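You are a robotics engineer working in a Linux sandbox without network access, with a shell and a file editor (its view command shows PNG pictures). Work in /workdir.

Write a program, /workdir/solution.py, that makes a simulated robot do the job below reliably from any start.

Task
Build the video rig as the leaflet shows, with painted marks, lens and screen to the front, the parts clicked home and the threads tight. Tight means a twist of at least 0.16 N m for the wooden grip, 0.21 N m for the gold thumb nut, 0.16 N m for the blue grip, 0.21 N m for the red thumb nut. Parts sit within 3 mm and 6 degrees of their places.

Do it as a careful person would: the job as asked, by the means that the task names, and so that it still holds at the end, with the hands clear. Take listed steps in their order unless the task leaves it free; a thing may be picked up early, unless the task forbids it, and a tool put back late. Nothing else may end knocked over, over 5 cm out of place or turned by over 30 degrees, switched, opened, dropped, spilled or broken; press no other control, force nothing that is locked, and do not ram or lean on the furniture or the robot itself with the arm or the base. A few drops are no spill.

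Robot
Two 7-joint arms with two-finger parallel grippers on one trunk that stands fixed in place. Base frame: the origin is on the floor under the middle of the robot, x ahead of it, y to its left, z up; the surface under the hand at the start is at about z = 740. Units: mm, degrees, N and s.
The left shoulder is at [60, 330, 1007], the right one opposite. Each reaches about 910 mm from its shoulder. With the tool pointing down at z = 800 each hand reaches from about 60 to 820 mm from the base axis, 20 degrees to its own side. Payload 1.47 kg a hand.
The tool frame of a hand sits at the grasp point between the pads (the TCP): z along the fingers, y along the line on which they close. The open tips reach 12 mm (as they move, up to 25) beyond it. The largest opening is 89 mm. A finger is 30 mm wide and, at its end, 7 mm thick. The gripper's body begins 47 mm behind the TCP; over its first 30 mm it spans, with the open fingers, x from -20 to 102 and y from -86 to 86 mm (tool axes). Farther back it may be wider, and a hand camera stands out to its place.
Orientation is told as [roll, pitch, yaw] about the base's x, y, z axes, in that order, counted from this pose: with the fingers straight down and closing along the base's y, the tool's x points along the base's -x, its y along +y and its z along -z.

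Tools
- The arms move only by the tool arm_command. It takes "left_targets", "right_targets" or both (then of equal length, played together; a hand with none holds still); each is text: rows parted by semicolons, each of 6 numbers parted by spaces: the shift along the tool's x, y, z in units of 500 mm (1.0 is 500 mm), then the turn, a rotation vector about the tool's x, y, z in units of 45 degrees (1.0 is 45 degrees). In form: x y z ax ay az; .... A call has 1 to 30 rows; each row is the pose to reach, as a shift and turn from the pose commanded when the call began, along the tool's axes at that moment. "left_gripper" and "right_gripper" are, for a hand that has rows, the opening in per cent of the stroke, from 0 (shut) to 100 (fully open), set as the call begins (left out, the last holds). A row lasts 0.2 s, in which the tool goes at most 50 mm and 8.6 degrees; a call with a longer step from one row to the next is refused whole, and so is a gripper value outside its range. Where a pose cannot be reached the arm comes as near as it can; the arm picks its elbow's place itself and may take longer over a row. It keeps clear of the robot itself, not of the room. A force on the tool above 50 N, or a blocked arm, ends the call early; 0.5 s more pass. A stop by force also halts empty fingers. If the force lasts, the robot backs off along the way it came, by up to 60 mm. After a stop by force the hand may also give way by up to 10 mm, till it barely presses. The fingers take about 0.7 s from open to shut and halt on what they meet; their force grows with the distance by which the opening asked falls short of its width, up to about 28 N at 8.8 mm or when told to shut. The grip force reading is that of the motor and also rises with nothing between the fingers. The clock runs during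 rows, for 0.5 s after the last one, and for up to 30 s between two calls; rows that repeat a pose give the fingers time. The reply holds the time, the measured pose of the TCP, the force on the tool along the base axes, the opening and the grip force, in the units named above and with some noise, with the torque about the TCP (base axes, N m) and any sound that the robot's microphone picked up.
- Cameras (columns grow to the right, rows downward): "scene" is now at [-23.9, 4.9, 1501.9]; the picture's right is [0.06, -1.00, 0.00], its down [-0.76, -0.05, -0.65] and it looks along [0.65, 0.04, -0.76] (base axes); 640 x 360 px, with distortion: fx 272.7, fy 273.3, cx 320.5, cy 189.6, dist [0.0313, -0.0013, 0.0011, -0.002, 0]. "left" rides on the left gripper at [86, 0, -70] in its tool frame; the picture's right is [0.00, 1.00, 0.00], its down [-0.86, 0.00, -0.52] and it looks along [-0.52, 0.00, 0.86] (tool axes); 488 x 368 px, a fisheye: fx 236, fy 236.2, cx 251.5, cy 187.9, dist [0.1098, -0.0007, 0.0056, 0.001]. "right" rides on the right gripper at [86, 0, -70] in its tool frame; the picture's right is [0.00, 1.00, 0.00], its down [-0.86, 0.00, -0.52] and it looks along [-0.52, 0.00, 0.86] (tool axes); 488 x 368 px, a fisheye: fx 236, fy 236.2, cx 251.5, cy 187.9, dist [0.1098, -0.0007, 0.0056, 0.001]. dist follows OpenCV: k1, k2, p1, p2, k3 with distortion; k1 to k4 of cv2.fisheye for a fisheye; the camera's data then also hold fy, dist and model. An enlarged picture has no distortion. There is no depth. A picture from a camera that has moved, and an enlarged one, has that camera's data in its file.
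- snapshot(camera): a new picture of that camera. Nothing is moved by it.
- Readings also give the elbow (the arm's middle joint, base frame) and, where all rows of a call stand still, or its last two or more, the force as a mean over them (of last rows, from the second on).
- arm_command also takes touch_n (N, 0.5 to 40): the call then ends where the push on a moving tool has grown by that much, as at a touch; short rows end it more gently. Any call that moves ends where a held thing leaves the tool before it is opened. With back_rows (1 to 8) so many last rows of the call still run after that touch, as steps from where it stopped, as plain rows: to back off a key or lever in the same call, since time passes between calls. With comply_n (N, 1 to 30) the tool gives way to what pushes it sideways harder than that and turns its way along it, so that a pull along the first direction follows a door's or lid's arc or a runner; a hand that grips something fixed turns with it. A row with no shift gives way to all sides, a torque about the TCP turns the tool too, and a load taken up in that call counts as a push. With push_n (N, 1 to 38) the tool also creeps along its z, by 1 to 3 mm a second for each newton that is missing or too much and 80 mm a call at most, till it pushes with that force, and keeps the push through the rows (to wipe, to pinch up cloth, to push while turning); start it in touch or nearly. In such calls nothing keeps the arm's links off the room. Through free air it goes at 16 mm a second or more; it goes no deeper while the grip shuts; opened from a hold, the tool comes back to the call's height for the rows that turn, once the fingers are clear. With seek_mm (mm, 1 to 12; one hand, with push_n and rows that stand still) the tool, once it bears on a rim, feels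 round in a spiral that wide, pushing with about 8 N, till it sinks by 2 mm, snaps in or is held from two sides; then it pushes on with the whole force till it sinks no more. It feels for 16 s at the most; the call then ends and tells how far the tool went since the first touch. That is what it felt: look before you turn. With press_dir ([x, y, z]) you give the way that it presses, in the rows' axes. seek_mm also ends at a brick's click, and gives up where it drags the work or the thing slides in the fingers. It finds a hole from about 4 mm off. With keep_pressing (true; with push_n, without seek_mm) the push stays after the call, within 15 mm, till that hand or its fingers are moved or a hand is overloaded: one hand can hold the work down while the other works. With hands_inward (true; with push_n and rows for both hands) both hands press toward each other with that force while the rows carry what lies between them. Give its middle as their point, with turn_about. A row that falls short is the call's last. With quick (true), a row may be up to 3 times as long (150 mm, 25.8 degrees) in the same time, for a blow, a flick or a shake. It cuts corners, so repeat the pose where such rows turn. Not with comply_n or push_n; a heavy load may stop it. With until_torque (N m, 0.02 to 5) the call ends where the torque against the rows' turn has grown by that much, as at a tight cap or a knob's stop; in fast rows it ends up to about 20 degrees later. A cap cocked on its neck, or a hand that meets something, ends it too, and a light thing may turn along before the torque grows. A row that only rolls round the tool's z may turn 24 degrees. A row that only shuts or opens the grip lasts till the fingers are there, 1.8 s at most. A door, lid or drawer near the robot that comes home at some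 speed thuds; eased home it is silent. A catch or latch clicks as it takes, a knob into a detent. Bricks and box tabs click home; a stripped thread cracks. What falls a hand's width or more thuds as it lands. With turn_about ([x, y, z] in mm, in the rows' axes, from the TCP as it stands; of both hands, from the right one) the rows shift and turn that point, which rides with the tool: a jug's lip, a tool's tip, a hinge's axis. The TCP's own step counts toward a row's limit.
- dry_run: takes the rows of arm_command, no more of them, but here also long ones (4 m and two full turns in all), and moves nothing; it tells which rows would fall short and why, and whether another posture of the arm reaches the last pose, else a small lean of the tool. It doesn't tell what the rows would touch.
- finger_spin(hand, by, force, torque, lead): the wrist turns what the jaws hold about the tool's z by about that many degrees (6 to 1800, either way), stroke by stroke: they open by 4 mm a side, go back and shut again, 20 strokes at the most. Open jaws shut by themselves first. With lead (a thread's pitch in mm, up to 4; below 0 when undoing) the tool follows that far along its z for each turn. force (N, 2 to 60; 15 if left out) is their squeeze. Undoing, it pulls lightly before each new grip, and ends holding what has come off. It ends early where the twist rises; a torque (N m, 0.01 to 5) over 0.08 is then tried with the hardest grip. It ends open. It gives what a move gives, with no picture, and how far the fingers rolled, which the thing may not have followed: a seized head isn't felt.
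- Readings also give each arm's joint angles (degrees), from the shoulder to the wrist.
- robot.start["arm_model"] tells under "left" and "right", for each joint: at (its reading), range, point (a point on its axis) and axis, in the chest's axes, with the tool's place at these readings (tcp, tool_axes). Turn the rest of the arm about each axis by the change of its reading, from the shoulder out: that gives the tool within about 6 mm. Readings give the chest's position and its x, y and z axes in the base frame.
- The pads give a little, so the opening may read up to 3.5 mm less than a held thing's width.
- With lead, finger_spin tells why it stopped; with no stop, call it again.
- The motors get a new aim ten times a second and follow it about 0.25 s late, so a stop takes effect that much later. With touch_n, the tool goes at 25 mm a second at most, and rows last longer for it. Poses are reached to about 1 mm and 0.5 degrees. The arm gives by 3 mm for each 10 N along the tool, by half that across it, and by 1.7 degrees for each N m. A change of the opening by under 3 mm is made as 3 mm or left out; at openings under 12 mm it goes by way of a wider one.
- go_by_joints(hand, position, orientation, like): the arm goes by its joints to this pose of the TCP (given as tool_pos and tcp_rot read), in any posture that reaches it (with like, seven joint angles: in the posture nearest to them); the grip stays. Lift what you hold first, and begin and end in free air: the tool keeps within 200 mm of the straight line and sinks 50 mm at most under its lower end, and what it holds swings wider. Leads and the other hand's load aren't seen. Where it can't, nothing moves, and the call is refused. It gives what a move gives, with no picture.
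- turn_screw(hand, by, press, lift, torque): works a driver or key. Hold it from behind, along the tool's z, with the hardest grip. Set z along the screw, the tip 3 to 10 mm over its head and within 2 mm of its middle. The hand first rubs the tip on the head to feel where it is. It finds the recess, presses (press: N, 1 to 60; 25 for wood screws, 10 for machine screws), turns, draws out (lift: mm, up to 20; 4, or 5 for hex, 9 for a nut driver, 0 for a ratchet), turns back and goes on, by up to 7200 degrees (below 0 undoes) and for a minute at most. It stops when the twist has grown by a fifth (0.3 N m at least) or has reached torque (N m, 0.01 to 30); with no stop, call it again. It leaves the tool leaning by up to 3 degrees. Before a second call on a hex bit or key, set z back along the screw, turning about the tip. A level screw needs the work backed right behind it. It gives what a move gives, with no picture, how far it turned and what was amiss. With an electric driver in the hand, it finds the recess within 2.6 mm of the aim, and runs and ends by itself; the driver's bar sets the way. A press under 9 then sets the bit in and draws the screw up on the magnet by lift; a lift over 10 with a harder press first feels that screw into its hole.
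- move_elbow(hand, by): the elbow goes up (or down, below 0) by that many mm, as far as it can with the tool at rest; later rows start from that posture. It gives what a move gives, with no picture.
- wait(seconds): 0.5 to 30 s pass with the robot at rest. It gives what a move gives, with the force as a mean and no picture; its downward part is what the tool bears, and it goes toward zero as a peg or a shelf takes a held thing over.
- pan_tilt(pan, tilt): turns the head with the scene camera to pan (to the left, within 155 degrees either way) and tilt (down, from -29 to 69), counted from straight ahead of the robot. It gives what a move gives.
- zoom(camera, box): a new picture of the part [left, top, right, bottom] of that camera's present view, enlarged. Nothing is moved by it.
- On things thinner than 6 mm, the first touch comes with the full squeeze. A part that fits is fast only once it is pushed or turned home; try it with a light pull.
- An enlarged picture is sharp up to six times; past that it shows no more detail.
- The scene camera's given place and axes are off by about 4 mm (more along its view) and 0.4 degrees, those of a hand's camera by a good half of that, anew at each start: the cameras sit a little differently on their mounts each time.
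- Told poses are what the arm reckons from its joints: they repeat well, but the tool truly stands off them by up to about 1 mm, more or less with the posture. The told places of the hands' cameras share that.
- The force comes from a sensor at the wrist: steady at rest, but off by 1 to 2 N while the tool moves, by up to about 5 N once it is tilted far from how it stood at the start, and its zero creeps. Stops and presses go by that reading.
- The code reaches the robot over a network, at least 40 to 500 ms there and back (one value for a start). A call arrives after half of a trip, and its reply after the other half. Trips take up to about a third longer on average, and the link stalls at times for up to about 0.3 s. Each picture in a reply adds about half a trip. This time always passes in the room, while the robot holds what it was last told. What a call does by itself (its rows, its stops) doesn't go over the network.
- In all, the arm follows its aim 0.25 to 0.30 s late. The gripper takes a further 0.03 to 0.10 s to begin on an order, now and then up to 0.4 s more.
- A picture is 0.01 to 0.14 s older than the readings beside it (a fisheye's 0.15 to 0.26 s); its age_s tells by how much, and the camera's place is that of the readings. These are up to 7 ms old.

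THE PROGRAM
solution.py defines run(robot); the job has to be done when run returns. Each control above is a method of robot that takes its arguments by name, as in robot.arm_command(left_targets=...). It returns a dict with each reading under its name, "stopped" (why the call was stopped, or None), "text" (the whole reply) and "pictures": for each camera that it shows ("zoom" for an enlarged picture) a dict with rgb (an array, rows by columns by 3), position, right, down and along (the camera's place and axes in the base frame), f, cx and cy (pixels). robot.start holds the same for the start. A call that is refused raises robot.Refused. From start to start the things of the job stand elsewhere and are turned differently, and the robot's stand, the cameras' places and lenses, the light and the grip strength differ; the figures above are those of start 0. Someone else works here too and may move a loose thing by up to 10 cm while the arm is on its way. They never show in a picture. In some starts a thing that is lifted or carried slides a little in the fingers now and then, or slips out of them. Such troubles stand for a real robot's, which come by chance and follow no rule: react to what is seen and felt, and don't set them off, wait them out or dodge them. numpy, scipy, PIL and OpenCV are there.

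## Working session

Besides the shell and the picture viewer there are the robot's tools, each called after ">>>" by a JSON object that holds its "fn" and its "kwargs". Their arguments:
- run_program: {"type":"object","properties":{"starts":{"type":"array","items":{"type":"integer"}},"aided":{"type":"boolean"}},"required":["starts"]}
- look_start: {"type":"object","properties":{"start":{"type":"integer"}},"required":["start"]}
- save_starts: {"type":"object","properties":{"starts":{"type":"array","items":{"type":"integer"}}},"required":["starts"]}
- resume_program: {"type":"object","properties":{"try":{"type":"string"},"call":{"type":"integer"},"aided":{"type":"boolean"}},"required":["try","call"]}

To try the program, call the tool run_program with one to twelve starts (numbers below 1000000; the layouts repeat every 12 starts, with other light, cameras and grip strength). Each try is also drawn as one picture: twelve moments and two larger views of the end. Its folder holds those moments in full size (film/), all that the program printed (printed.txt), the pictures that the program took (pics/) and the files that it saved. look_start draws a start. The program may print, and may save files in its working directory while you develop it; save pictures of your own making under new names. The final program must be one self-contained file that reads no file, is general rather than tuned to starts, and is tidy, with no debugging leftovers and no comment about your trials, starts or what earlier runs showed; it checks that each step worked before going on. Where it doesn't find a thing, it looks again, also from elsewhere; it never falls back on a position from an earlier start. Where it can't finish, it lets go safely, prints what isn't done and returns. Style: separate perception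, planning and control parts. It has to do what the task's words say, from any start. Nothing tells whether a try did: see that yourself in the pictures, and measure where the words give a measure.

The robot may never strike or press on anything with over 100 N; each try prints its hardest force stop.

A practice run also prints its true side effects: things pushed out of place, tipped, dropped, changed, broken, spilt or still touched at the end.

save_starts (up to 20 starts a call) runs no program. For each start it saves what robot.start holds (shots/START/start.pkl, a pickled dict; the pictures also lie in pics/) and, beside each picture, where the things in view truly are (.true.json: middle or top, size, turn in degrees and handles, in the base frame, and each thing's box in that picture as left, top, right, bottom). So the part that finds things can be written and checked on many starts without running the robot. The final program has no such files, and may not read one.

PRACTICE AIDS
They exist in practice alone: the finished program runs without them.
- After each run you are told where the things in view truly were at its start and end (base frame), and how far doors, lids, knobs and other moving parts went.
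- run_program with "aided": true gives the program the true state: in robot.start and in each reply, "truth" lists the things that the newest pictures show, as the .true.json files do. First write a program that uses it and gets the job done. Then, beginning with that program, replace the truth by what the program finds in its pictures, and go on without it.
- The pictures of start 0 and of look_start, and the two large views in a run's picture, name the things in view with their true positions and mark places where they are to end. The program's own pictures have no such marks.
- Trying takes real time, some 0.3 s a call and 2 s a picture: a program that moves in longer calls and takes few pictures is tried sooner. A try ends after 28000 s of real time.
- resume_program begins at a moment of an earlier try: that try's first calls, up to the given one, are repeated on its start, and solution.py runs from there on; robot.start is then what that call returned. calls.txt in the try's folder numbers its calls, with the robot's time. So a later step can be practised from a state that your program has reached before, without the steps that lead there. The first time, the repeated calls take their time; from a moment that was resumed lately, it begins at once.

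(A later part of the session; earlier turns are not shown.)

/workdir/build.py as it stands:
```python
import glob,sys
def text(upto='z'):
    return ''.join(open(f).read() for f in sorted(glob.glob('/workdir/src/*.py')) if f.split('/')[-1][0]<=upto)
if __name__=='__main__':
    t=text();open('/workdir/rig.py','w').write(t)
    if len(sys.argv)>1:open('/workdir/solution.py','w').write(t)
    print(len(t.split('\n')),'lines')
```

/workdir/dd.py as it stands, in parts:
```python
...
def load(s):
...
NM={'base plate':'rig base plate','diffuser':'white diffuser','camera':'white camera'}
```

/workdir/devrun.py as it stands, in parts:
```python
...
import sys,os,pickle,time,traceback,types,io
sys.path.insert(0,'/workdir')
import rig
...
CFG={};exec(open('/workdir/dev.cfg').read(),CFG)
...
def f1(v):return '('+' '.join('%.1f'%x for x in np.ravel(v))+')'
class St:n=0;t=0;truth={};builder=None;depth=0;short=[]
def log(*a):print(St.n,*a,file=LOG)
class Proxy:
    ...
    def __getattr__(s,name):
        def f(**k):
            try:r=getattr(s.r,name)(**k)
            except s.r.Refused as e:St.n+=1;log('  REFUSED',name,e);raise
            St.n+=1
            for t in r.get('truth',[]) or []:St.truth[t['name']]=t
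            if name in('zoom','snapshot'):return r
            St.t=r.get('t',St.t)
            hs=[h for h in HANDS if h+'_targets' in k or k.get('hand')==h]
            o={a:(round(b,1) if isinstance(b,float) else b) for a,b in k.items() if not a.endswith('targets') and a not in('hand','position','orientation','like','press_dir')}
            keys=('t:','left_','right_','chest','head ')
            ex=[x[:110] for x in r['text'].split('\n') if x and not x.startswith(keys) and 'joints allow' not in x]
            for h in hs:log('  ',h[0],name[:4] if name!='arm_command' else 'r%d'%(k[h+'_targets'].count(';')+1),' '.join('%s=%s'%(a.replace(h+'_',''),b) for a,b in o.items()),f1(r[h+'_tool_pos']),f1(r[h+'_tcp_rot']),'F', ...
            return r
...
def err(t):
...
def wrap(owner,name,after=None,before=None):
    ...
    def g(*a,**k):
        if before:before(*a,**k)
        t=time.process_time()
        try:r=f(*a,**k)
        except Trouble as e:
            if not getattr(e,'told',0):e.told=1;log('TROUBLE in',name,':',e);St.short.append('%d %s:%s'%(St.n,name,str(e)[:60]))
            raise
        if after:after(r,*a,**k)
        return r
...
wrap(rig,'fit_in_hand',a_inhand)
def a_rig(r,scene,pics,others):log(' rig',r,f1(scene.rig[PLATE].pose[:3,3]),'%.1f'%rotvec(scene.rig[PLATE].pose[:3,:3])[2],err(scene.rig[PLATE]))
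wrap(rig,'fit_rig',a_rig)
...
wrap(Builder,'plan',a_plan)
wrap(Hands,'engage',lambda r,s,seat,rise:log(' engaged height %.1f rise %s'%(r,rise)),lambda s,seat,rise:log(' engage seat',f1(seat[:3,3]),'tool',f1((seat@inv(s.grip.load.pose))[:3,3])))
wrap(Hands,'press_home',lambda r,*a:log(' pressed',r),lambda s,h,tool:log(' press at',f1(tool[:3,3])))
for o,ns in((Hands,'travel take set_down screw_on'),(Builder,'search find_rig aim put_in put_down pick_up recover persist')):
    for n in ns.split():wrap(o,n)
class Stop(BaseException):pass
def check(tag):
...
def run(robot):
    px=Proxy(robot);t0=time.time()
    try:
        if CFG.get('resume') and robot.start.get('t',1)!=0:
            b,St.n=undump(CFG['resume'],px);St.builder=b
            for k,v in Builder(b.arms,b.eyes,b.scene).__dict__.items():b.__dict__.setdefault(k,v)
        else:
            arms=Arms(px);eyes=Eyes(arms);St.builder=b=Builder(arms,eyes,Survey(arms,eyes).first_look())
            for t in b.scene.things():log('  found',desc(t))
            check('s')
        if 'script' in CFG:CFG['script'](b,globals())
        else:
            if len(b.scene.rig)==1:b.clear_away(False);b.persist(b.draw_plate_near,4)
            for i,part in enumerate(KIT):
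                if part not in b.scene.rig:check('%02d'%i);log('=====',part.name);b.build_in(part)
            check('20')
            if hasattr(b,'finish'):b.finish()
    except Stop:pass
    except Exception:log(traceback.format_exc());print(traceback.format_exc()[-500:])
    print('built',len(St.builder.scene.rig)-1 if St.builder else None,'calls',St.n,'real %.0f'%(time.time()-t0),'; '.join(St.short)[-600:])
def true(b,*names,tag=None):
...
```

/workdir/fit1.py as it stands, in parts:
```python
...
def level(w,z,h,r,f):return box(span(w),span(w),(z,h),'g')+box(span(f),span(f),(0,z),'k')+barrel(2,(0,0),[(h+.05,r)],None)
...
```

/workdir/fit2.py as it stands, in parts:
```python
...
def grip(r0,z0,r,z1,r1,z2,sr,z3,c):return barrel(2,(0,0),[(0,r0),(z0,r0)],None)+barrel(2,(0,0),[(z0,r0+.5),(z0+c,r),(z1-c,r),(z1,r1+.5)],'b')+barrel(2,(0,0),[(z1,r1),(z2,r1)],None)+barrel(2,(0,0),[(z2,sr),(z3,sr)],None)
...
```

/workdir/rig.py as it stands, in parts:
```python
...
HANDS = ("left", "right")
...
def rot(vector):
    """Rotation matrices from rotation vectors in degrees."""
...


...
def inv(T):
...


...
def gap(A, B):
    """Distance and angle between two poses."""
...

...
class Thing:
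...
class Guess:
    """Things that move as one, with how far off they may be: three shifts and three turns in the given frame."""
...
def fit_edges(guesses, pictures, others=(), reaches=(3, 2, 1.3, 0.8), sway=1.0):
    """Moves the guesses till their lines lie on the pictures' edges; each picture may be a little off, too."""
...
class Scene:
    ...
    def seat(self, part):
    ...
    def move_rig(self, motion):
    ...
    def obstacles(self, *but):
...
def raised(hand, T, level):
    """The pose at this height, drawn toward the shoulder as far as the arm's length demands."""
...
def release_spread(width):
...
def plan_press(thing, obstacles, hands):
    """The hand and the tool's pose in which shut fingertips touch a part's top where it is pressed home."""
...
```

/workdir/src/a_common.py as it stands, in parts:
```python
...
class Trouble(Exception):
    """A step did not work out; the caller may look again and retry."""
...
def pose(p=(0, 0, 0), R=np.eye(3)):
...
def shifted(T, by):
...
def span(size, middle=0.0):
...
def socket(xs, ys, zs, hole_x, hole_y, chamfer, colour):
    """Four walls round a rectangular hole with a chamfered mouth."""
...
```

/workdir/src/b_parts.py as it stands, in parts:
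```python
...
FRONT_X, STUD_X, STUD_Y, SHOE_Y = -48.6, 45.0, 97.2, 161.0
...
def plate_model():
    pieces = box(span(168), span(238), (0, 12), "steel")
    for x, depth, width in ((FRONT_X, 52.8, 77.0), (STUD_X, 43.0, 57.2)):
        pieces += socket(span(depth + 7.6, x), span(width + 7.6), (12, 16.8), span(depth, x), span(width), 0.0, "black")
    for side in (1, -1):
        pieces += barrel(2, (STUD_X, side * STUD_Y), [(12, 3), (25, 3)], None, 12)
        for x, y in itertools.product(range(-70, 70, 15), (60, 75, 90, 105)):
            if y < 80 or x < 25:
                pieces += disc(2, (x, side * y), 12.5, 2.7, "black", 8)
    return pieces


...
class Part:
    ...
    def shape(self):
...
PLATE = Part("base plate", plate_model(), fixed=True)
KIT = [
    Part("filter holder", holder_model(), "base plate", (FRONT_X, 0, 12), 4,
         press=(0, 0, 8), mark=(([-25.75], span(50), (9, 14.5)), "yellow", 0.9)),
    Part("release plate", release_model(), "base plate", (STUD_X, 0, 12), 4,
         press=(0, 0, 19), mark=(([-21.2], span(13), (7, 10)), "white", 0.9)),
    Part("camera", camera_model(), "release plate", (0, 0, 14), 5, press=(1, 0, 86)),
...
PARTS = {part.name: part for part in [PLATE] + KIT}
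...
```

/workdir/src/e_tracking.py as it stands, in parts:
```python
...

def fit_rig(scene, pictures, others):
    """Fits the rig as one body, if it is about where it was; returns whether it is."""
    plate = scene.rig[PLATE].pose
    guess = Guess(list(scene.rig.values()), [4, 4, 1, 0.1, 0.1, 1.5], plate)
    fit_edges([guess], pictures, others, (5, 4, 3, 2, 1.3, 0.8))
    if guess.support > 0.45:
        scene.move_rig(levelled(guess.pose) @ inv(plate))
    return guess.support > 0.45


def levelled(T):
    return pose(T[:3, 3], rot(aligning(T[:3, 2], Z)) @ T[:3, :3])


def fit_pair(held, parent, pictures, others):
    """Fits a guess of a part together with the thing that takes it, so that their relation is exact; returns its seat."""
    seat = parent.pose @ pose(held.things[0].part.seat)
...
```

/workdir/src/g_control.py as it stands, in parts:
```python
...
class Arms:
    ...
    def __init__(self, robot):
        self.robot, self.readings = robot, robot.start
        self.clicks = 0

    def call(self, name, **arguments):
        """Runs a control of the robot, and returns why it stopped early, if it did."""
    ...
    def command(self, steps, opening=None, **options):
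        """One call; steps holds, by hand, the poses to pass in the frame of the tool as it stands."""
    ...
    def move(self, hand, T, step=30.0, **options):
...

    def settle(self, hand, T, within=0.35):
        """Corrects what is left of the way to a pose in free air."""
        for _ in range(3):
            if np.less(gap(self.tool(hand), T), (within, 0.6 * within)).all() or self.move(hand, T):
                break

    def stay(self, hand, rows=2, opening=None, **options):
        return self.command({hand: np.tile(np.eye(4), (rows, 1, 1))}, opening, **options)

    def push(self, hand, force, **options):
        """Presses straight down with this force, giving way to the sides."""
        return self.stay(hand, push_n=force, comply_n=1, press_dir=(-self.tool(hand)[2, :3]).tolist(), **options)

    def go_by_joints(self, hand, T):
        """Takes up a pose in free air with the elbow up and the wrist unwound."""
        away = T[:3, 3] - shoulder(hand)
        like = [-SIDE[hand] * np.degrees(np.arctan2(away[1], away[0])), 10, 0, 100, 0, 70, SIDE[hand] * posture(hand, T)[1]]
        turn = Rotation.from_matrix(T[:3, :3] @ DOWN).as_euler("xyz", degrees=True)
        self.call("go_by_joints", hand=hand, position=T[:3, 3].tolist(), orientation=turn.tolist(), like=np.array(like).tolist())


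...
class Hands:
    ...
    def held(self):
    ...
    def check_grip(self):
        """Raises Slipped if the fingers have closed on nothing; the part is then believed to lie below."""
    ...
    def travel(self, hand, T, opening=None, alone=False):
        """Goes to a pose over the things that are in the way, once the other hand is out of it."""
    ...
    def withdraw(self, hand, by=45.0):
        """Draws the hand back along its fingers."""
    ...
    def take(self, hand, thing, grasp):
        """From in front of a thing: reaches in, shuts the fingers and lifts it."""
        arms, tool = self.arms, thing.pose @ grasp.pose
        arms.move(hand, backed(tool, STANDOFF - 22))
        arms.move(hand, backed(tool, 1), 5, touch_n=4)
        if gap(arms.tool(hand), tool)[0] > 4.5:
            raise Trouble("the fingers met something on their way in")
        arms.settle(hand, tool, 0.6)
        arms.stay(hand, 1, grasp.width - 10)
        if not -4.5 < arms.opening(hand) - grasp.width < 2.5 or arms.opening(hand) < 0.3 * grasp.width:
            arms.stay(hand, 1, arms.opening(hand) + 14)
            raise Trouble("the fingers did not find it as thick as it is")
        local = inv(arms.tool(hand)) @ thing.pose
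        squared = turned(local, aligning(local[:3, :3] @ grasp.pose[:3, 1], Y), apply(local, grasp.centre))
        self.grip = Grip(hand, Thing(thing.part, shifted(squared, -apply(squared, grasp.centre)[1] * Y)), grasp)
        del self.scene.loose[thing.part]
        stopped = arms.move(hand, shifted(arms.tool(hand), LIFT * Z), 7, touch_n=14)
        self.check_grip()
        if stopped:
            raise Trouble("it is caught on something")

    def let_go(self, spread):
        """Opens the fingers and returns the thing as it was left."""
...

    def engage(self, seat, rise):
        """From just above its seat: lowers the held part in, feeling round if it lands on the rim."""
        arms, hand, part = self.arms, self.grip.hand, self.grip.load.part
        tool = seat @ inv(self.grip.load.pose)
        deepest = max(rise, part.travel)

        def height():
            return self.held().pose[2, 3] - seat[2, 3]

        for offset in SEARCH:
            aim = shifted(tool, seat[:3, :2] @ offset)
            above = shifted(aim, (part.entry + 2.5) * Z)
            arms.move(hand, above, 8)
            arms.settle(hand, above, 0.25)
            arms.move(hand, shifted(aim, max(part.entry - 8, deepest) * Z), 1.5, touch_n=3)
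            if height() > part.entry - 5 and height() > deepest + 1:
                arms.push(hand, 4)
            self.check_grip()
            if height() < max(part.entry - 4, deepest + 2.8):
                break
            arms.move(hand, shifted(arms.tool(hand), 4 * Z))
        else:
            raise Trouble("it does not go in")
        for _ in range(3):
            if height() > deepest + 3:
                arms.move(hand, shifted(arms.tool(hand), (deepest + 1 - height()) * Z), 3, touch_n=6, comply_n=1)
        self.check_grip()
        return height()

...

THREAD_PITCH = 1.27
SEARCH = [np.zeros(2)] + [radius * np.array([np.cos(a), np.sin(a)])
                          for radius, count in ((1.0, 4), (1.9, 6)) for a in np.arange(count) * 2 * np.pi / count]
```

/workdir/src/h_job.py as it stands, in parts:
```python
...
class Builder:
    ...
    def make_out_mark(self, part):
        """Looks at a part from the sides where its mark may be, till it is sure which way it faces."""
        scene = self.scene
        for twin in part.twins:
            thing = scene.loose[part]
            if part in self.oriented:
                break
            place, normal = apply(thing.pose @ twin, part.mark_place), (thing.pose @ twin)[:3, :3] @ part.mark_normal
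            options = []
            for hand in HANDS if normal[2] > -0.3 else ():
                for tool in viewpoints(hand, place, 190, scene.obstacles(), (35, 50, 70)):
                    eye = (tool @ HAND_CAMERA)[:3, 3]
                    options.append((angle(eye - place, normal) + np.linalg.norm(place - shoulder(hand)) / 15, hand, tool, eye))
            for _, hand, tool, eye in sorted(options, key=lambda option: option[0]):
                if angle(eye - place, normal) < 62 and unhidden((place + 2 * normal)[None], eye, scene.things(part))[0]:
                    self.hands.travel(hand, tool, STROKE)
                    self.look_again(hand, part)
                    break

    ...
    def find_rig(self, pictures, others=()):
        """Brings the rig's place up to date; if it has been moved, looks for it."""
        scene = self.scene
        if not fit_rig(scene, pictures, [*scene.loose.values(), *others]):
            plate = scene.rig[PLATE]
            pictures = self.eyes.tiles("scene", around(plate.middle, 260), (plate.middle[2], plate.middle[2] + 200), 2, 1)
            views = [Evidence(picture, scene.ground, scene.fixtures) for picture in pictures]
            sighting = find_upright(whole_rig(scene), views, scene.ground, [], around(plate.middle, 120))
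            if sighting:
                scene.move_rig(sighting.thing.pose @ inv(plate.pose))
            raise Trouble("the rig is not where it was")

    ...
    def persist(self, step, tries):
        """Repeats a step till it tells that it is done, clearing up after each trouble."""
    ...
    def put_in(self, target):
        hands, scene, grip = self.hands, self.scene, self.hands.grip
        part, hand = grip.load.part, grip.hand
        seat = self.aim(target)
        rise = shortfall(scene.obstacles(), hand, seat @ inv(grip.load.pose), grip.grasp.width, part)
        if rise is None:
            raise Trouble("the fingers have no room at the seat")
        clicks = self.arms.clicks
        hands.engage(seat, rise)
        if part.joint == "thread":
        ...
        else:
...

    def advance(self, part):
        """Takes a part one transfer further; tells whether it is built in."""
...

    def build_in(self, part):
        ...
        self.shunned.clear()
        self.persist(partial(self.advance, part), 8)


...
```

```bash
cd /workdir; cat > edit1.py <<'E'
import re
def sub(fn,a,b):
    s=open(fn).read();assert s.count(a)==1,(fn,a,s.count(a));open(fn,'w').write(s.replace(a,b))
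def cut(fn,a,z,b):
    s=open(fn).read();i=s.index(a);j=s.index(z,i) if z else len(s);open(fn,'w').write(s[:i]+b+s[j:])
E
cat > /tmp/e.py <<'E'
import sys;sys.path.insert(0,'/workdir')
from edit1 import *
g='src/g_control.py'
cut(g,'    def settle(self','    def stay(','')
cut(g,'    def push(self','    def go_by_joints','''    def push(self, hand, force, rows=6):
        """Presses straight down with this force, giving way to the sides."""
        self.pressing = force
        self.stay(hand, rows, push_n=force, comply_n=1, press_dir=(-self.tool(hand)[2, :3]).tolist())

    def press(self, hand, forces, floor):
        """Presses harder and harder, till there is a click or the tool has sunk to this level."""
        clicks = self.clicks
        for force in forces:
            if self.clicks == clicks and self.tool(hand)[2, 3] > floor:
                self.push(hand, force, 8)

    def ease_off(self, hand):
        """Takes the push away in steps; the bent arm would skid if it straightened at once."""
        while self.pressing > 1:
            self.push(hand, 0.42 * self.pressing if self.pressing > 4.5 else 1)

''')
sub(g,"        self.clicks = 0\n","        self.clicks, self.pressing = 0, 0.0\n")
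sub(g,"        arms.settle(hand, tool, 0.6)\n","        if gap(arms.tool(hand), tool)[0] > 0.9:\n            arms.move(hand, tool)\n")
cut(g,'    def engage(self','THREAD_PITCH = ','''    def height(self, seat):
        return self.held().pose[2, 3] - seat[2, 3]

    def engage(self, seat, deepest):
        """From above its seat: lowers the held part into the mouth, trying beside it if it lands on the rim."""
        arms, hand, part = self.arms, self.grip.hand, self.grip.load.part
        tool, clicks = seat @ inv(self.grip.load.pose), arms.clicks
        for offset in SEARCH:
            aim = shifted(tool, seat[:3, :2] @ offset)
            arms.move(hand, shifted(aim, (part.entry + 4) * Z), 8)
            arms.move(hand, shifted(aim, max(part.entry - 7, deepest) * Z), 1.5, touch_n=3)
            inside = part.entry - (2 if part.entry < SHALLOW else 4)
            arms.press(hand, (4, 9, 15) if part.entry < SHALLOW else (4,), tool[2, 3] + inside - 1)
            self.check_grip()
            if arms.clicks > clicks or self.height(seat) < inside:
                return
            arms.ease_off(hand)
            arms.move(hand, shifted(arms.tool(hand), 4 * Z))
        raise Trouble("it does not go in")

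    def insert(self, seat, rise):
        """Puts the held part in, down to this height over its seat; all the way down, it is pushed till it clicks."""
        arms, hand, part = self.arms, self.grip.hand, self.grip.load.part
        deepest, clicks = max(rise, part.travel), arms.clicks
        self.engage(seat, deepest)
        for _ in range(4):
            if self.height(seat) > deepest + 1.5 and part.entry >= SHALLOW and arms.clicks == clicks:
                arms.ease_off(hand)
                if arms.move(hand, shifted(arms.tool(hand), (deepest - self.height(seat)) * Z), 3, touch_n=4):
                    arms.push(hand, 5)
                    if self.height(seat) < deepest + 7:
                        break
        if rise == 0 and arms.clicks == clicks:
            forces = [force for force in ((5, 10, 15, 20, 25) if part.joint == "click" else (3,)) if force > arms.pressing]
            arms.press(hand, forces, arms.tool(hand)[2, 3] - self.height(seat) - 2.5)
        arms.ease_off(hand)
        self.check_grip()
        return arms.clicks > clicks

    def press_home(self, hand, tool):
        """From just above: presses with shut fingertips till the part clicks."""
        arms, clicks = self.arms, self.arms.clicks
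        arms.move(hand, shifted(tool, -2 * Z), 1.5, touch_n=3)
        arms.press(hand, (7, 15, 23, 30, 36), tool[2, 3] - 5)
        arms.ease_off(hand)
        arms.move(hand, raised(hand, shifted(arms.tool(hand), 45 * Z), 0), 12)
        return arms.clicks > clicks

    def screw_on(self, torque):
        """Starts the held part on its thread under a light push, then spins it till it is tight."""
        arms, hand = self.arms, self.grip.hand
        arms.push(hand, 6)
        arms.command({hand: pose(R=rot(np.outer(np.arange(1, 13) * 13.5, Z)))}, push_n=6, comply_n=1)
        arms.ease_off(hand)
        for _ in range(4):
            stopped = arms.call("finger_spin", hand=hand, by=900, force=20, torque=torque, lead=THREAD_PITCH)
            if stopped or "stopped" in arms.readings["text"]:
                break
        thing, self.grip = self.held(), None
        return thing, "torque asked for" in arms.readings["text"]


SHALLOW = 9.0               # in joints less deep than this, the catch begins right at the mouth
''')
h='src/h_job.py'
cut(h,'        clicks = self.arms.clicks\n        hands.engage','    def advance(','''        done = hands.insert(seat, rise) or part.joint == "lay"
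        if part.joint == "thread":
            thing, done = hands.screw_on(1.5 * part.tight)
        else:
            thing = hands.let_go(release_spread(grip.grasp.width))
        scene.loose[part] = thing
        hands.withdraw(hand)
        if part.joint == "click" and not done:
            hand, tool = plan_press(Thing(part, seat), scene.obstacles(part), [hand, HANDS[1 - HANDS.index(hand)]])
            self.arms.stay(grip.hand, 1, 0)
            hands.travel(hand, shifted(tool, (max(thing.pose[2, 3] - seat[2, 3], 0) + 9) * Z), 0)
            done = hands.press_home(hand, tool)
        del scene.loose[part]
        self.inspect(Thing(part, seat), hand, done)
        scene.rig[part] = Thing(part, scene.seat(part))
        return True

    def inspect(self, thing, hand, done):
        scene, part = self.scene, thing.part
        pictures = self.pictures(hand, thing.middle, part.shape.radius + 30)
        self.find_rig(pictures, [thing])
        guess = Guess([Thing(part, scene.seat(part))], [1.5, 1.5, 3, 2, 2, 2])
        fit_edges([guess], pictures, scene.things(), (4, 3, 2, 1.3))
        parent = PARTS[part.parent]
        fit_pair(guess, scene.rig[parent], pictures, scene.things(parent))
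        return guess

''')
t='src/e_tracking.py'
cut(t,'def fit_rig(','def levelled(','''def fit_rig(scene, pictures, others):
    """Fits the rig as one body, if it is about where it was; returns the share of its lines that are then seen."""
    plate, guesses = scene.rig[PLATE].pose, []
    for offset in itertools.product((0, -6, 6), (0, -6, 6), [0]):
        things = [Thing(thing.part, shifted(thing.pose, offset)) for thing in scene.rig.values()]
        guesses.append(Guess(things, [4, 4, 0.3, 0.1, 0.1, 1.5], plate))
        fit_edges(guesses[-1:], pictures, others, (4, 3, 2, 1.3, 0.8))
        if guesses[-1].support > 0.62:
            break
    best = max(guesses, key=lambda guess: guess.support)
    if best.support > 0.45:
        scene.move_rig(shifted(levelled(best.pose), (plate[2, 3] - best.pose[2, 3]) * Z) @ inv(plate))
    return best.support


''')
sub(h,"        if not fit_rig(scene, pictures, [*scene.loose.values(), *others]):","        if fit_rig(scene, pictures, [*scene.loose.values(), *others]) <= 0.45:")
b='src/b_parts.py'
sub(b,'''    for x, depth, width in ((FRONT_X, 52.8, 77.0), (STUD_X, 43.0, 57.2)):
        pieces += socket(span(depth + 7.6, x), span(width + 7.6), (12, 16.8),''','''    for x, depth, width, top in ((FRONT_X, 52.8, 77.0, 18.8), (STUD_X, 43.0, 57.2, 16.8)):
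        pieces += socket(span(depth + 7.6, x), span(width + 7.6), (12, top),''')
sub(b,"(FRONT_X, 0, 12), 4,","(FRONT_X, 0, 12), 7.5,")
sub(b,"(STUD_X, 0, 12), 4,","(STUD_X, 0, 12), 5.5,")
d='devrun.py'
sub(d,"log(' rig',r,","log(' rig %.2f'%r,")
cut(d,"wrap(Hands,'engage'","wrap(Hands,'press_home'","""def b_insert(s,seat,rise):St.z0=(seat@inv(s.grip.load.pose))[:3,3];log(' insert rise',rise,'tool at seat',f1(St.z0))
def a_insert(r,s,seat,rise):St.z0=None;log(' inserted',r,'height %.1f'%s.height(seat))
wrap(Hands,'insert',a_insert,b_insert)
def a_inspect(g,s,thing,hand,done):log(' INSPECT',thing.part.name,'done',done,'sup %.2f seen %.0f'%(g.support,g.seen),'doubt',f1(g.doubt),err(g.things[0]),St.truth.get(dd.NM.get(thing.part.name,thing.part.name),{}).get('foot_top_z'));St.short.append('%s%s'%(thing.part.name[:3],'+' if done else '-'))
wrap(Builder,'inspect',a_inspect)
""")
sub(d,"short=[]","short=[];z0=None")
sub(d,"f1(r[h+'_tool_pos']),f1(r[h+'_tcp_rot'])","f1(r[h+'_tool_pos']) if St.z0 is None else '@'+f1(r[h+'_tool_pos']-St.z0),f1(r[h+'_tcp_rot'])")
sub(d,"ex=[x[:110] for x","ex=[re.sub(r'stopped in row (\\d+).*by as much.*',r'touch\\1',x)[:110] for x")
sub(d,"not in('hand','position'","not in('hand','comply_n','position'")
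sub(d,"            if not getattr(e,'told',0)","            St.z0=None\n            if not getattr(e,'told',0)")
sub(d,"if part not in b.scene.rig:check('%02d'%i);log('=====',part.name);b.build_in(part)","""if part in b.scene.rig or PARTS[part.parent] not in b.scene.rig or i in CFG.get('skip',()):continue
                if part.joint=='lay' and not(KIT[9] in b.scene.rig and KIT[10] in b.scene.rig):continue
                check('%02d'%i);log('=====',part.name)
                try:b.build_in(part)
                except Trouble as e:
                    log('FAILED',part.name,e);St.short.append('FAILED '+part.name)
                    if b.hands.grip:raise""")
sub(d,"[-600:])","[-900:])")
sub(h,"self.persist(partial(self.advance, part), 8)","self.persist(partial(self.advance, part), 6)")
E
python3 /tmp/e.py && python3 build.py && python3 -c "import devrun" ; echo "keep=1" > dev.cfg; cat solution.py; df -h /workdir | tail -1; du -sh runs
```

```text
2450 lines
import sys; sys.path.insert(0,'/workdir')
from devrun import run
/dev/vda        252G  2.5G   79G   4% /
800M	runs
```

```bash
cd /workdir; sed -i 's/^class Stop(BaseException):pass/class Stop(BaseException):pass\nArms.pressing=0.0/' devrun.py; cat > dev.cfg <<'E'
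resume='/workdir/runs/013_start15/ck_00.pkl';keep=1;until='06'
E
```

```text
(no output)
```

>>> {"fn": "resume_program", "kwargs": {"try": "013_start15", "call": 88, "aided": true}}

```text
start 15: the program ran to its end; ended at 311 s after 60 calls; force stops 0; side effects: none; picture: runs/017_start15/film.png
truly, at the start (base frame, mm): rig base plate middle [695.0, 80.0, 760.0], turned -90.0 degrees; yellow filter middle [780.0, 430.0, 794.0], turned -90.0 degrees; purple filter middle [780.0, 320.0, 794.0], turned -90.0 degrees; lens hood middle [602.0, 467.0, 788.0], turned 114.0 degrees; top bar middle [464.0, 128.0, 756.0], turned 98.0 degrees; white diffuser middle [780.0, -295.0, 779.0], turned -90.0 degrees; release plate middle [600.0, 250.0, 758.0], turned -90.0 degrees; white camera middle [670.0, 305.0, 791.0], turned -90.0 degrees; orange battery middle [567.0, 378.0, 755.0], turned 6.0 degrees; memory card middle [540.0, 330.0, 764.0], turned -90.0 degrees; bubble level middle [395.0, 341.0, 751.0], turned -158.0 degrees; filter holder middle [690.0, 445.0, 787.0], turned -90.0 degrees; wooden grip middle [780.0, -90.0, 821.0], turned -90.0 degrees; gold thumb nut middle [635.0, -85.0, 755.0], turned -90.0 degrees; blue grip middle [705.0, -90.0, 821.0], turned -90.0 degrees; red thumb nut middle [521.0, -133.0, 755.0], turned 23.0 degrees
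truly, at the end (base frame, mm): rig base plate middle [594.0, 82.0, 760.0], turned -90.0 degrees; yellow filter middle [780.0, 430.0, 794.0], turned -90.0 degrees; purple filter middle [780.0, 320.0, 794.0], turned -90.0 degrees; lens hood middle [602.0, 467.0, 788.0], turned 114.0 degrees; top bar middle [410.0, 0.0, 751.0], turned 90.0 degrees; white diffuser middle [780.0, -295.0, 779.0], turned -90.0 degrees; release plate middle [639.0, 81.0, 771.0], turned -90.0 degrees; white camera middle [670.0, 305.0, 791.0], turned -90.0 degrees; orange battery middle [567.0, 378.0, 755.0], turned 6.0 degrees; memory card middle [540.0, 330.0, 764.0], turned -90.0 degrees; bubble level middle [395.0, 341.0, 751.0], turned -158.0 degrees; filter holder middle [545.0, 82.0, 800.0], turned -91.0 degrees; wooden grip middle [780.0, -90.0, 821.0], turned -90.0 degrees; gold thumb nut middle [635.0, -85.0, 755.0], turned -90.0 degrees; blue grip middle [705.0, -90.0, 821.0], turned -90.0 degrees; red thumb nut middle [521.0, -133.0, 755.0], turned 23.0 degrees
ark_place), (thing.pose @ twin)[:3, :3] @ part.mark_normal
                                             ^^^^^^^^^^^^^^^
    val = self.func(instance)
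  File "/workdir/rig.py", line 449, in mark_place
    return np.array([np.mean(limits) for limits in self.mark[0]])
                                                   ~~~~~~~~~^^^
TypeError: 'NoneType' object is not subscriptable

built 2 calls 148 real 87 fil+; rel+
```

```bash
cd /workdir; python3 - <<'E'
from edit1 import *
sub('src/h_job.py',"        for twin in part.twins:\n            thing = scene.loose[part]","        for twin in part.twins if len(part.twins) > 1 else ():\n            thing = scene.loose[part]")
E
python3 build.py; cut -c1-150 runs/017_start15/log.txt | sed -n '16,110p' | grep -v "^ \|^Trace"
```

```text
2450 lines
101    l r18  (543.9 79.0 852.4) (0.2 -0.1 -180.0) F (0.3 0.2 -0.6) w 76.0
103  inhand sup 0.83 seen 2257 d (-0.4 -0.1 6.3) (-0.0 0.3 -0.1) doubt (0.3 0.2 0.3 0.1 0.2 0.1) err(-0.7 -1.0 -0.6)
103  facing (0.6 -0.6) sure
103  rig 0.95 (593.2 80.8 748.6) -0.2 err(-0.8 -1.2 1.1)
103  pair seat-nominal (-0.1 -0.0 -0.1) (-0.1 -0.3 -0.0) held-seat (-1.0 -2.1 20.5) (-0.2 -0.0 0.2)
104    l r2  (545.4 81.7 848.2) (-0.2 0.0 -180.0) F (0.4 0.1 -0.7) w 76.0
106  inhand sup 0.82 seen 2274 d (0.1 -0.0 0.9) (0.3 -0.0 -0.1) doubt (0.3 0.2 0.3 0.1 0.2 0.1) err(-0.1 -1.1 -0.4)
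106  facing (0.6 -0.6) sure
106  rig 0.94 (593.3 80.6 748.6) -0.2 err(-0.7 -1.4 1.1)
106  pair seat-nominal (0.0 0.1 -0.2) (-0.1 -0.4 -0.0) held-seat (0.3 1.2 15.7) (0.4 -0.0 0.3)
106  insert rise 0 tool at seat (545.1 81.0 832.5)
107    l r1  @(-0.8 -0.3 10.8) (0.3 -0.1 179.5) F (0.2 0.0 -0.7) w 76.0
108    l r7 touch_n=3 @(-0.4 0.4 7.7) (0.2 -0.1 179.5) F (0.1 0.4 0.1) w 76.0 touch4
109    l r8 push_n=4 @(-0.6 0.5 6.8) (0.4 0.1 179.5) F (0.8 -0.5 2.7) w 76.0
110    l r8 push_n=9 @(-0.2 0.1 5.7) (0.1 -0.1 179.5) F (-0.6 0.1 7.8) w 76.0
111    l r8 push_n=15 @(-1.0 0.3 4.1) (0.1 0.2 179.5) F (-0.5 0.3 13.2) w 76.0
112    l r8 push_n=20 @(-0.5 0.2 0.2) (0.1 0.1 179.5) F (0.2 -0.7 16.8) w 76.0 heard: snap
113    l r6 push_n=8.4 @(-0.4 0.2 0.2) (0.1 0.0 179.4) F (0.2 -0.1 9.0) w 76.0
114    l r6 push_n=3.5 @(-0.4 0.4 0.3) (0.2 0.0 179.2) F (1.4 -0.5 3.1) w 76.0
115    l r6 push_n=1 @(-0.4 1.2 0.3) (0.6 -0.4 179.0) F (0.0 1.5 0.6) w 76.0
115  inserted True height 0.3
116    l r1 gripper=91.9 (544.6 81.4 832.3) (1.4 -0.7 178.2) F (0.3 0.2 0.2) w 82.0
117    l r3  (545.5 82.0 878.2) (1.4 -0.6 178.2) F (0.4 0.0 0.2) w 82.0
119  rig 0.95 (593.1 80.8 748.6) -0.4 err(0.1 -1.2 1.1)
119  pair seat-nominal (-0.0 -0.0 -0.2) (-0.1 -0.3 -0.0) held-seat (-0.4 0.3 1.0) (-0.3 0.3 -0.5)
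119  INSPECT filter holder done True sup 0.84 seen 2382 doubt (0.3 0.3 0.2 0.1 0.1 0.1) err(-1.0 -0.4 0.1) [761.0, 840.0]
119 CHECKPOINT 01 t 251 cpu 11
119 ===== release plate
120    l r25 gripper=100.0 (523.4 260.0 851.4) (-27.8 -28.6 52.7) F (0.7 -1.2 0.3) w 88.8
122  recheck releas (600.1 249.5 757.7) up(-0.00 0.00 1.00) yaw 0 err(0.1 -0.5 -0.4) moved(1.4)
122  facing (0.9 0.0) sure
122 PLAN release plate left x 41.6 lean 0/0 final cost 1.2 centre (0.0 0.0 10.0)
123    l r12 gripper=59.1 (600.0 249.0 838.7) (0.4 -0.3 89.9) F (0.2 0.0 0.0) w 52.8
125  recheck releas (600.1 249.9 757.3) up(-0.00 -0.00 1.00) yaw 0 err(0.1 -0.1 -0.7) moved(0.5)
125  facing (0.6 0.0) sure
126    l r1  (600.2 249.7 816.7) (-0.2 0.2 89.9) F (0.6 -0.1 0.2) w 52.8
127    l r8 touch_n=4 (600.1 250.3 778.7) (-0.1 0.2 90.4) F (0.1 -0.1 0.1) w 52.8
128    l r1 gripper=35.5 (600.1 250.4 778.8) (-0.1 0.3 90.4) F (0.3 0.2 0.7) w 42.0
129    l r4 touch_n=14 (599.6 250.0 806.5) (-0.1 0.2 90.4) F (0.4 -0.1 -0.8) w 42.0
130    l r12  (637.2 80.0 816.0) (0.2 0.2 89.9) F (0.4 0.1 -0.8) w 42.0
132  inhand sup 0.93 seen 587 d (-0.4 0.5 0.9) (-0.3 0.1 0.0) doubt (0.3 0.3 0.4 0.5 0.3 0.3) err(0.6 -0.1 -0.5)
132  facing (0.0 0.0) unsure
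132  rig 0.92 (593.3 81.0 748.6) -0.4 err(0.3 -1.0 1.1)
132  pair seat-nominal (0.3 0.2 0.4) (-0.2 -0.2 0.0) held-seat (-2.2 -1.1 23.5) (0.1 0.7 0.2)
133    l r3  (638.6 81.6 805.9) (-0.7 0.2 89.9) F (0.1 -0.1 -0.5) w 42.0
135  inhand sup 0.92 seen 575 d (0.1 0.1 -0.4) (-0.0 0.1 -0.1) doubt (0.3 0.3 0.4 0.5 0.3 0.3) err(0.2 0.2 -0.1)
135  facing (0.0 0.0) unsure
135  rig 0.92 (593.3 81.0 748.6) -0.4 err(0.3 -1.0 1.1)
135  pair seat-nominal (0.1 0.2 0.4) (-0.3 -0.2 -0.0) held-seat (-0.3 0.3 13.8) (0.1 -0.1 0.3)
135  insert rise 0 tool at seat (638.9 81.3 792.1)
136    l r1  @(-0.2 0.5 9.4) (-0.7 0.2 89.4) F (0.1 0.0 -0.6) w 42.0
137    l r7 touch_n=3 @(0.2 0.1 1.3) (-0.6 0.1 89.5) F (0.4 0.3 0.4) w 42.0 touch7
138    l r8 push_n=5 @(0.3 0.2 1.2) (-0.5 0.5 89.6) F (-0.2 0.7 4.3) w 42.0
139    l r8 push_n=10 @(0.4 0.3 1.0) (-0.4 0.5 89.7) F (-0.4 0.5 9.2) w 42.0
140    l r8 push_n=15 @(0.3 0.2 0.9) (-0.7 0.4 89.7) F (0.4 0.3 13.4) w 42.0
141    l r8 push_n=20 @(-0.1 0.5 -0.3) (-0.7 0.4 89.7) F (-1.2 0.4 18.7) w 42.0 heard: snap
142    l r6 push_n=8.4 @(-0.1 0.5 -0.2) (-0.7 0.4 89.7) F (1.3 -0.6 7.9) w 42.0
143    l r6 push_n=3.5 @(-0.1 0.5 -0.2) (-0.7 0.4 89.7) F (0.5 -0.5 3.9) w 42.0
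144    l r6 push_n=1 @(-0.1 0.5 -0.2) (-0.7 0.4 89.7) F (0.4 -0.4 0.4) w 42.0
144  inserted True height -0.2
145    l r1 gripper=53.5 (638.9 81.8 790.7) (-0.7 0.4 89.7) F (0.2 0.0 0.1) w 47.2
146    l r3  (638.6 82.4 835.8) (-0.7 0.5 89.7) F (0.1 -0.1 0.0) w 47.2
148  rig 0.91 (593.3 81.0 748.6) -0.4 err(-0.7 -1.0 1.1)
148  pair seat-nominal (0.0 0.0 0.3) (-0.3 -0.2 -0.0) held-seat (0.1 0.3 0.0) (-0.0 0.4 0.1)
148  INSPECT release plate done True sup 0.93 seen 796 doubt (0.3 0.3 0.3 0.3 0.6 0.2) err(-0.5 -0.0 -0.9) [761.0, 780.0]
148 CHECKPOINT 02 t 310 cpu 17
148 ===== camera
148 Traceback (most recent call last):
TypeError: 'NoneType' object is not subscriptable
```

```bash
cd /workdir; python3 - <<'E'
from edit1 import *
sub('devrun.py',"'w',r[h+'_gripper_width'],*ex)","'T'+' '.join('%.2f'%x for x in r[h+'_ft_torque']) if 'push_n' in k or name=='finger_spin' else '','w',r[h+'_gripper_width'],*ex)")
E
echo "keep=1" > dev.cfg
```

```text
(no output)
```

>>> {"fn": "run_program", "kwargs": {"starts": [12,13,14,16], "aided": true}}

```text
start 12: the program ran to its end; ended at 1250 s after 650 calls; force stops 0; side effects: none; picture: runs/018_start12/film.png
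truly, at the start (base frame, mm): rig base plate middle [695.0, 30.0, 760.0], turned -90.0 degrees; yellow filter middle [780.0, 380.0, 794.0], turned -90.0 degrees; purple filter middle [780.0, 270.0, 794.0], turned -90.0 degrees; lens hood middle [486.0, 397.0, 786.0], turned 67.0 degrees; top bar middle [525.0, 30.0, 759.0], turned -90.0 degrees; white diffuser middle [780.0, -345.0, 779.0], turned -90.0 degrees; release plate middle [600.0, 200.0, 758.0], turned -90.0 degrees; white camera middle [670.0, 255.0, 791.0], turned -90.0 degrees; orange battery middle [601.0, 404.0, 755.0], turned 99.0 degrees; memory card middle [540.0, 280.0, 764.0], turned -90.0 degrees; bubble level middle [404.0, 264.0, 751.0], turned 101.0 degrees; filter holder middle [717.0, 389.0, 774.0], turned -86.0 degrees; wooden grip middle [780.0, -140.0, 821.0], turned -90.0 degrees; gold thumb nut middle [634.0, -222.0, 755.0], turned 169.0 degrees; blue grip middle [705.0, -140.0, 821.0], turned -90.0 degrees; red thumb nut middle [421.0, -131.0, 747.0], turned -100.0 degrees
truly, at the end (base frame, mm): rig base plate middle [595.0, 32.0, 760.0], turned -90.0 degrees; yellow filter middle [741.0, 496.0, 742.0], turned -90.0 degrees; purple filter middle [275.0, -45.0, 742.0], turned -90.0 degrees; lens hood middle [410.0, -30.0, 780.0], turned -89.0 degrees; top bar middle [320.0, 376.0, 751.0], turned -90.0 degrees; white diffuser middle [780.0, -345.0, 779.0], turned -90.0 degrees; release plate middle [640.0, 32.0, 771.0], turned -90.0 degrees; white camera middle [620.0, 32.0, 818.0], turned -90.0 degrees; orange battery middle [395.0, 59.0, 762.0], turned 90.0 degrees; memory card middle [540.0, 280.0, 764.0], turned -90.0 degrees; bubble level middle [683.0, 270.0, 759.0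], turned 180.0 degrees; filter holder middle [546.0, 32.0, 800.0], turned -89.0 degrees; wooden grip middle [780.0, -140.0, 821.0], turned -90.0 degrees; gold thumb nut middle [634.0, -222.0, 755.0], turned 169.0 degrees; blue grip middle [705.0, -140.0, 821.0], turned -90.0 degrees; red thumb nut middle [421.0, -131.0, 747.0], turned -100.0 degrees
built 3 calls 650 real 915 n:no grasp is free; 535 plan:no grasp is free; 535 plan:no grasp is free; 535 plan:no grasp is free; 535 plan:no grasp is free; FAILED yellow filter; 545 travel:row 1 steps farther than a row can; nothing moved; 562 travel:row 8 steps farther than a row can; nothing moved; 579 travel:row 8 steps farther than a row can; nothing moved; 596 travel:row 8 steps farther than a row can; nothing moved; 613 travel:row 8 steps farther than a row can; nothing moved; 630 travel:row 8 steps farther than a row can; nothing moved; FAILED lens hood; 638 plan:no grasp is free; 639 plan:no grasp is free; 640 plan:no grasp is free; 641 plan:no grasp is free; 642 plan:no grasp is free; 643 plan:no grasp is free; FAILED wooden grip; 644 plan:no grasp is free; 645 plan:no grasp is free; 646 plan:no grasp is free; 647 plan:no grasp is free; 648 plan:no grasp is free; 649 plan:no grasp is free; FAILED blue grip

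start 13: the program ran to its end; ended at 1120 s after 640 calls; force stops 0; side effects: none; picture: runs/018_start13/film.png
truly, at the start (base frame, mm): rig base plate middle [695.0, 30.0, 760.0], turned -90.0 degrees; yellow filter middle [780.0, 380.0, 794.0], turned -90.0 degrees; purple filter middle [780.0, 270.0, 794.0], turned -90.0 degrees; lens hood middle [469.0, 364.0, 774.0], turned 67.0 degrees; top bar middle [501.0, 25.0, 759.0], turned 81.0 degrees; white diffuser middle [780.0, -345.0, 779.0], turned -90.0 degrees; release plate middle [600.0, 200.0, 758.0], turned -90.0 degrees; white camera middle [696.0, 268.0, 791.0], turned -90.0 degrees; orange battery middle [508.0, 329.0, 755.0], turned -174.0 degrees; memory card middle [540.0, 280.0, 764.0], turned -90.0 degrees; bubble level middle [597.0, 297.0, 759.0], turned -39.0 degrees; filter holder middle [646.0, 395.0, 774.0], turned -77.0 degrees; wooden grip middle [734.0, -169.0, 763.0], turned 93.0 degrees; gold thumb nut middle [633.0, -221.0, 755.0], turned 176.0 degrees; blue grip middle [708.0, -111.0, 763.0], turned 95.0 degrees; red thumb nut middle [489.0, -258.0, 752.0], turned -10.0 degrees
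truly, at the end (base frame, mm): rig base plate middle [596.0, 32.0, 760.0], turned -90.0 degrees; yellow filter middle [364.0, -225.0, 742.0], turned -90.0 degrees; purple filter middle [422.0, 215.0, 749.0], turned -77.0 degrees; lens hood middle [317.0, -75.0, 780.0], turned -90.0 degrees; top bar middle [379.0, 179.0, 751.0], turned 90.0 degrees; white diffuser middle [780.0, -345.0, 779.0], turned -90.0 degrees; release plate middle [641.0, 32.0, 771.0], turned -90.0 degrees; white camera middle [621.0, 32.0, 818.0], turned -90.0 degrees; orange battery middle [508.0, 329.0, 755.0], turned -174.0 degrees; memory card middle [540.0, 280.0, 764.0], turned -90.0 degrees; bubble level middle [393.0, -171.0, 751.0], turned 152.0 degrees; filter holder middle [547.0, 32.0, 800.0], turned -90.0 degrees; wooden grip middle [734.0, -169.0, 763.0], turned 93.0 degrees; gold thumb nut middle [633.0, -221.0, 755.0], turned 176.0 degrees; blue grip middle [419.0, -439.0, 755.0], turned 16.0 degrees; red thumb nut middle [488.0, -258.0, 752.0], turned -10.0 degrees
built 3 calls 640 real 915 e it was; 470 plan:no grasp is free; 471 plan:no grasp is free; 472 plan:no grasp is free; FAILED purple filter; 486 find_rig:the rig is not where it was; 512 plan:no grasp is free; 512 plan:no grasp is free; 512 plan:no grasp is free; 512 plan:no grasp is free; 512 plan:no grasp is free; FAILED yellow filter; 539 find_rig:the rig is not where it was; 559 find_rig:the rig is not where it was; 580 find_rig:the rig is not where it was; 600 find_rig:the rig is not where it was; 620 find_rig:the rig is not where it was; FAILED lens hood; 628 plan:no grasp is free; 629 plan:no grasp is free; 630 plan:no grasp is free; 631 plan:no grasp is free; 632 plan:no grasp is free; 633 plan:no grasp is free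; FAILED wooden grip; 634 plan:no grasp is free; 635 plan:no grasp is free; 636 plan:no grasp is free; 637 plan:no grasp is free; 638 plan:no grasp is free; 639 plan:no grasp is free; FAILED blue grip

start 14: the program ran to its end; ended at 76 s after 59 calls; force stops 0; side effects: none; picture: runs/018_start14/film.png
truly, at the start (base frame, mm): rig base plate middle [695.0, 30.0, 760.0], turned -90.0 degrees; yellow filter middle [780.0, 380.0, 794.0], turned -90.0 degrees; purple filter middle [780.0, 270.0, 794.0], turned -90.0 degrees; lens hood middle [532.0, 395.0, 791.0], turned -90.0 degrees; top bar middle [410.0, 44.0, 751.0], turned 86.0 degrees; white diffuser middle [780.0, -345.0, 779.0], turned -90.0 degrees; release plate middle [733.0, 358.0, 758.0], turned 66.0 degrees; white camera middle [632.0, 259.0, 791.0], turned 167.0 degrees; orange battery middle [387.0, 413.0, 747.0], turned 102.0 degrees; memory card middle [540.0, 280.0, 764.0], turned -90.0 degrees; bubble level middle [618.0, 406.0, 759.0], turned -96.0 degrees; filter holder middle [698.0, 458.0, 773.0], turned 4.0 degrees; wooden grip middle [746.0, -133.0, 821.0], turned 52.0 degrees; gold thumb nut middle [640.0, -262.0, 755.0], turned 29.0 degrees; blue grip middle [694.0, -120.0, 763.0], turned 111.0 degrees; red thumb nut middle [603.0, -150.0, 755.0], turned -70.0 degrees
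truly, at the end (base frame, mm): rig base plate middle [695.0, 30.0, 760.0], turned -90.0 degrees; yellow filter middle [780.0, 380.0, 794.0], turned -90.0 degrees; purple filter middle [780.0, 270.0, 794.0], turned -90.0 degrees; lens hood middle [532.0, 395.0, 791.0], turned -90.0 degrees; top bar middle [410.0, 44.0, 751.0], turned 86.0 degrees; white diffuser middle [780.0, -345.0, 779.0], turned -90.0 degrees; release plate middle [733.0, 358.0, 758.0], turned 66.0 degrees; white camera middle [632.0, 259.0, 791.0], turned 167.0 degrees; orange battery middle [387.0, 413.0, 747.0], turned 102.0 degrees; memory card middle [540.0, 280.0, 764.0], turned -90.0 degrees; bubble level middle [618.0, 406.0, 759.0], turned -96.0 degrees; filter holder middle [698.0, 458.0, 773.0], turned 4.0 degrees; wooden grip middle [746.0, -133.0, 821.0], turned 52.0 degrees; gold thumb nut middle [640.0, -262.0, 755.0], turned 29.0 degrees; blue grip middle [694.0, -120.0, 763.0], turned 111.0 degrees; red thumb nut middle [603.0, -150.0, 755.0], turned -70.0 degrees
le in part.faces if topple > 10]).target)
                  ~~~~~~~~~~~~^^^^^^^^^^^^^^^^^^^^^^^^^^^^^^^^^^^^^^^^^^^^^^^^^^^^^^^^^^^^
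  File "/workdir/devrun.py", line 55, in g
    try:r=f(*a,**k)
          ~^^^^^^^^
  File "/workdir/rig.py", line 2274, in pick_up
    transfer = self.plan(part, stop_on)
  File "/workdir/devrun.py", line 55, in g
    try:r=f(*a,**k)
          ~^^^^^^^^
  File "/workdir/rig.py", line 2266, in plan
    raise Trouble("no grasp is free")
rig.Trouble: no grasp is free

built 0 calls 59 real 194 59 plan:no grasp is free; 59 plan:no grasp is free; 59 plan:no grasp is free; 59 plan:no grasp is free

start 16: the program ran to its end; ended at 935 s after 444 calls; force stops 0; side effects: none; picture: runs/018_start16/film.png
truly, at the start (base frame, mm): rig base plate middle [695.0, -20.0, 760.0], turned -90.0 degrees; yellow filter middle [780.0, 330.0, 794.0], turned -90.0 degrees; purple filter middle [780.0, 220.0, 794.0], turned -90.0 degrees; lens hood middle [353.0, 284.0, 760.0], turned -28.0 degrees; top bar middle [525.0, -20.0, 759.0], turned -90.0 degrees; white diffuser middle [780.0, -395.0, 779.0], turned -90.0 degrees; release plate middle [600.0, 150.0, 758.0], turned -90.0 degrees; white camera middle [670.0, 205.0, 791.0], turned -90.0 degrees; orange battery middle [390.0, 215.0, 747.0], turned -133.0 degrees; memory card middle [540.0, 230.0, 764.0], turned -90.0 degrees; bubble level middle [626.0, 333.0, 759.0], turned 46.0 degrees; filter holder middle [719.0, 319.0, 774.0], turned -112.0 degrees; wooden grip middle [692.0, -233.0, 763.0], turned -160.0 degrees; gold thumb nut middle [629.0, -447.0, 752.0], turned -39.0 degrees; blue grip middle [764.0, -206.0, 763.0], turned 75.0 degrees; red thumb nut middle [502.0, -266.0, 755.0], turned -112.0 degrees
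truly, at the end (base frame, mm): rig base plate middle [597.0, -22.0, 760.0], turned -90.0 degrees; yellow filter middle [780.0, 330.0, 794.0], turned -90.0 degrees; purple filter middle [343.0, -13.0, 742.0], turned 32.0 degrees; lens hood middle [299.0, 284.0, 760.0], turned 145.0 degrees; top bar middle [410.0, -15.0, 751.0], turned -90.0 degrees; white diffuser middle [780.0, -395.0, 779.0], turned -90.0 degrees; release plate middle [642.0, -22.0, 771.0], turned -90.0 degrees; white camera middle [334.0, -284.0, 783.0], turned -90.0 degrees; orange battery middle [390.0, 215.0, 747.0], turned -133.0 degrees; memory card middle [540.0, 230.0, 764.0], turned -90.0 degrees; bubble level middle [626.0, 333.0, 759.0], turned 46.0 degrees; filter holder middle [548.0, -21.0, 800.0], turned -90.0 degrees; wooden grip middle [689.0, -234.0, 763.0], turned -156.0 degrees; gold thumb nut middle [629.0, -447.0, 752.0], turned -38.0 degrees; blue grip middle [765.0, -204.0, 763.0], turned 65.0 degrees; red thumb nut middle [502.0, -266.0, 755.0], turned -112.0 degrees
built 2 calls 444 real 688 g is not where it was; 376 travel:row 8 steps farther than a row can; nothing moved; 388 plan:no grasp is free; 389 plan:no grasp is free; 390 plan:no grasp is free; FAILED purple filter; 391 plan:no grasp is free; 392 plan:no grasp is free; 393 plan:no grasp is free; 394 plan:no grasp is free; 395 plan:no grasp is free; 396 plan:no grasp is free; FAILED yellow filter; 424 travel:it slipped out of the fingers; 444 plan:no grasp is free; 444 plan:no grasp is free; 444 plan:no grasp is free; 444 plan:no grasp is free; FAILED lens hood; 444 plan:no grasp is free; 444 plan:no grasp is free; 444 plan:no grasp is free; 444 plan:no grasp is free; 444 plan:no grasp is free; 444 plan:no grasp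 is free; FAILED wooden grip; 444 plan:no grasp is free; 444 plan:no grasp is free; 444 plan:no grasp is free; 444 plan:no grasp is free; 444 plan:no grasp is free; 444 plan:no grasp is free; FAILED blue grip
```

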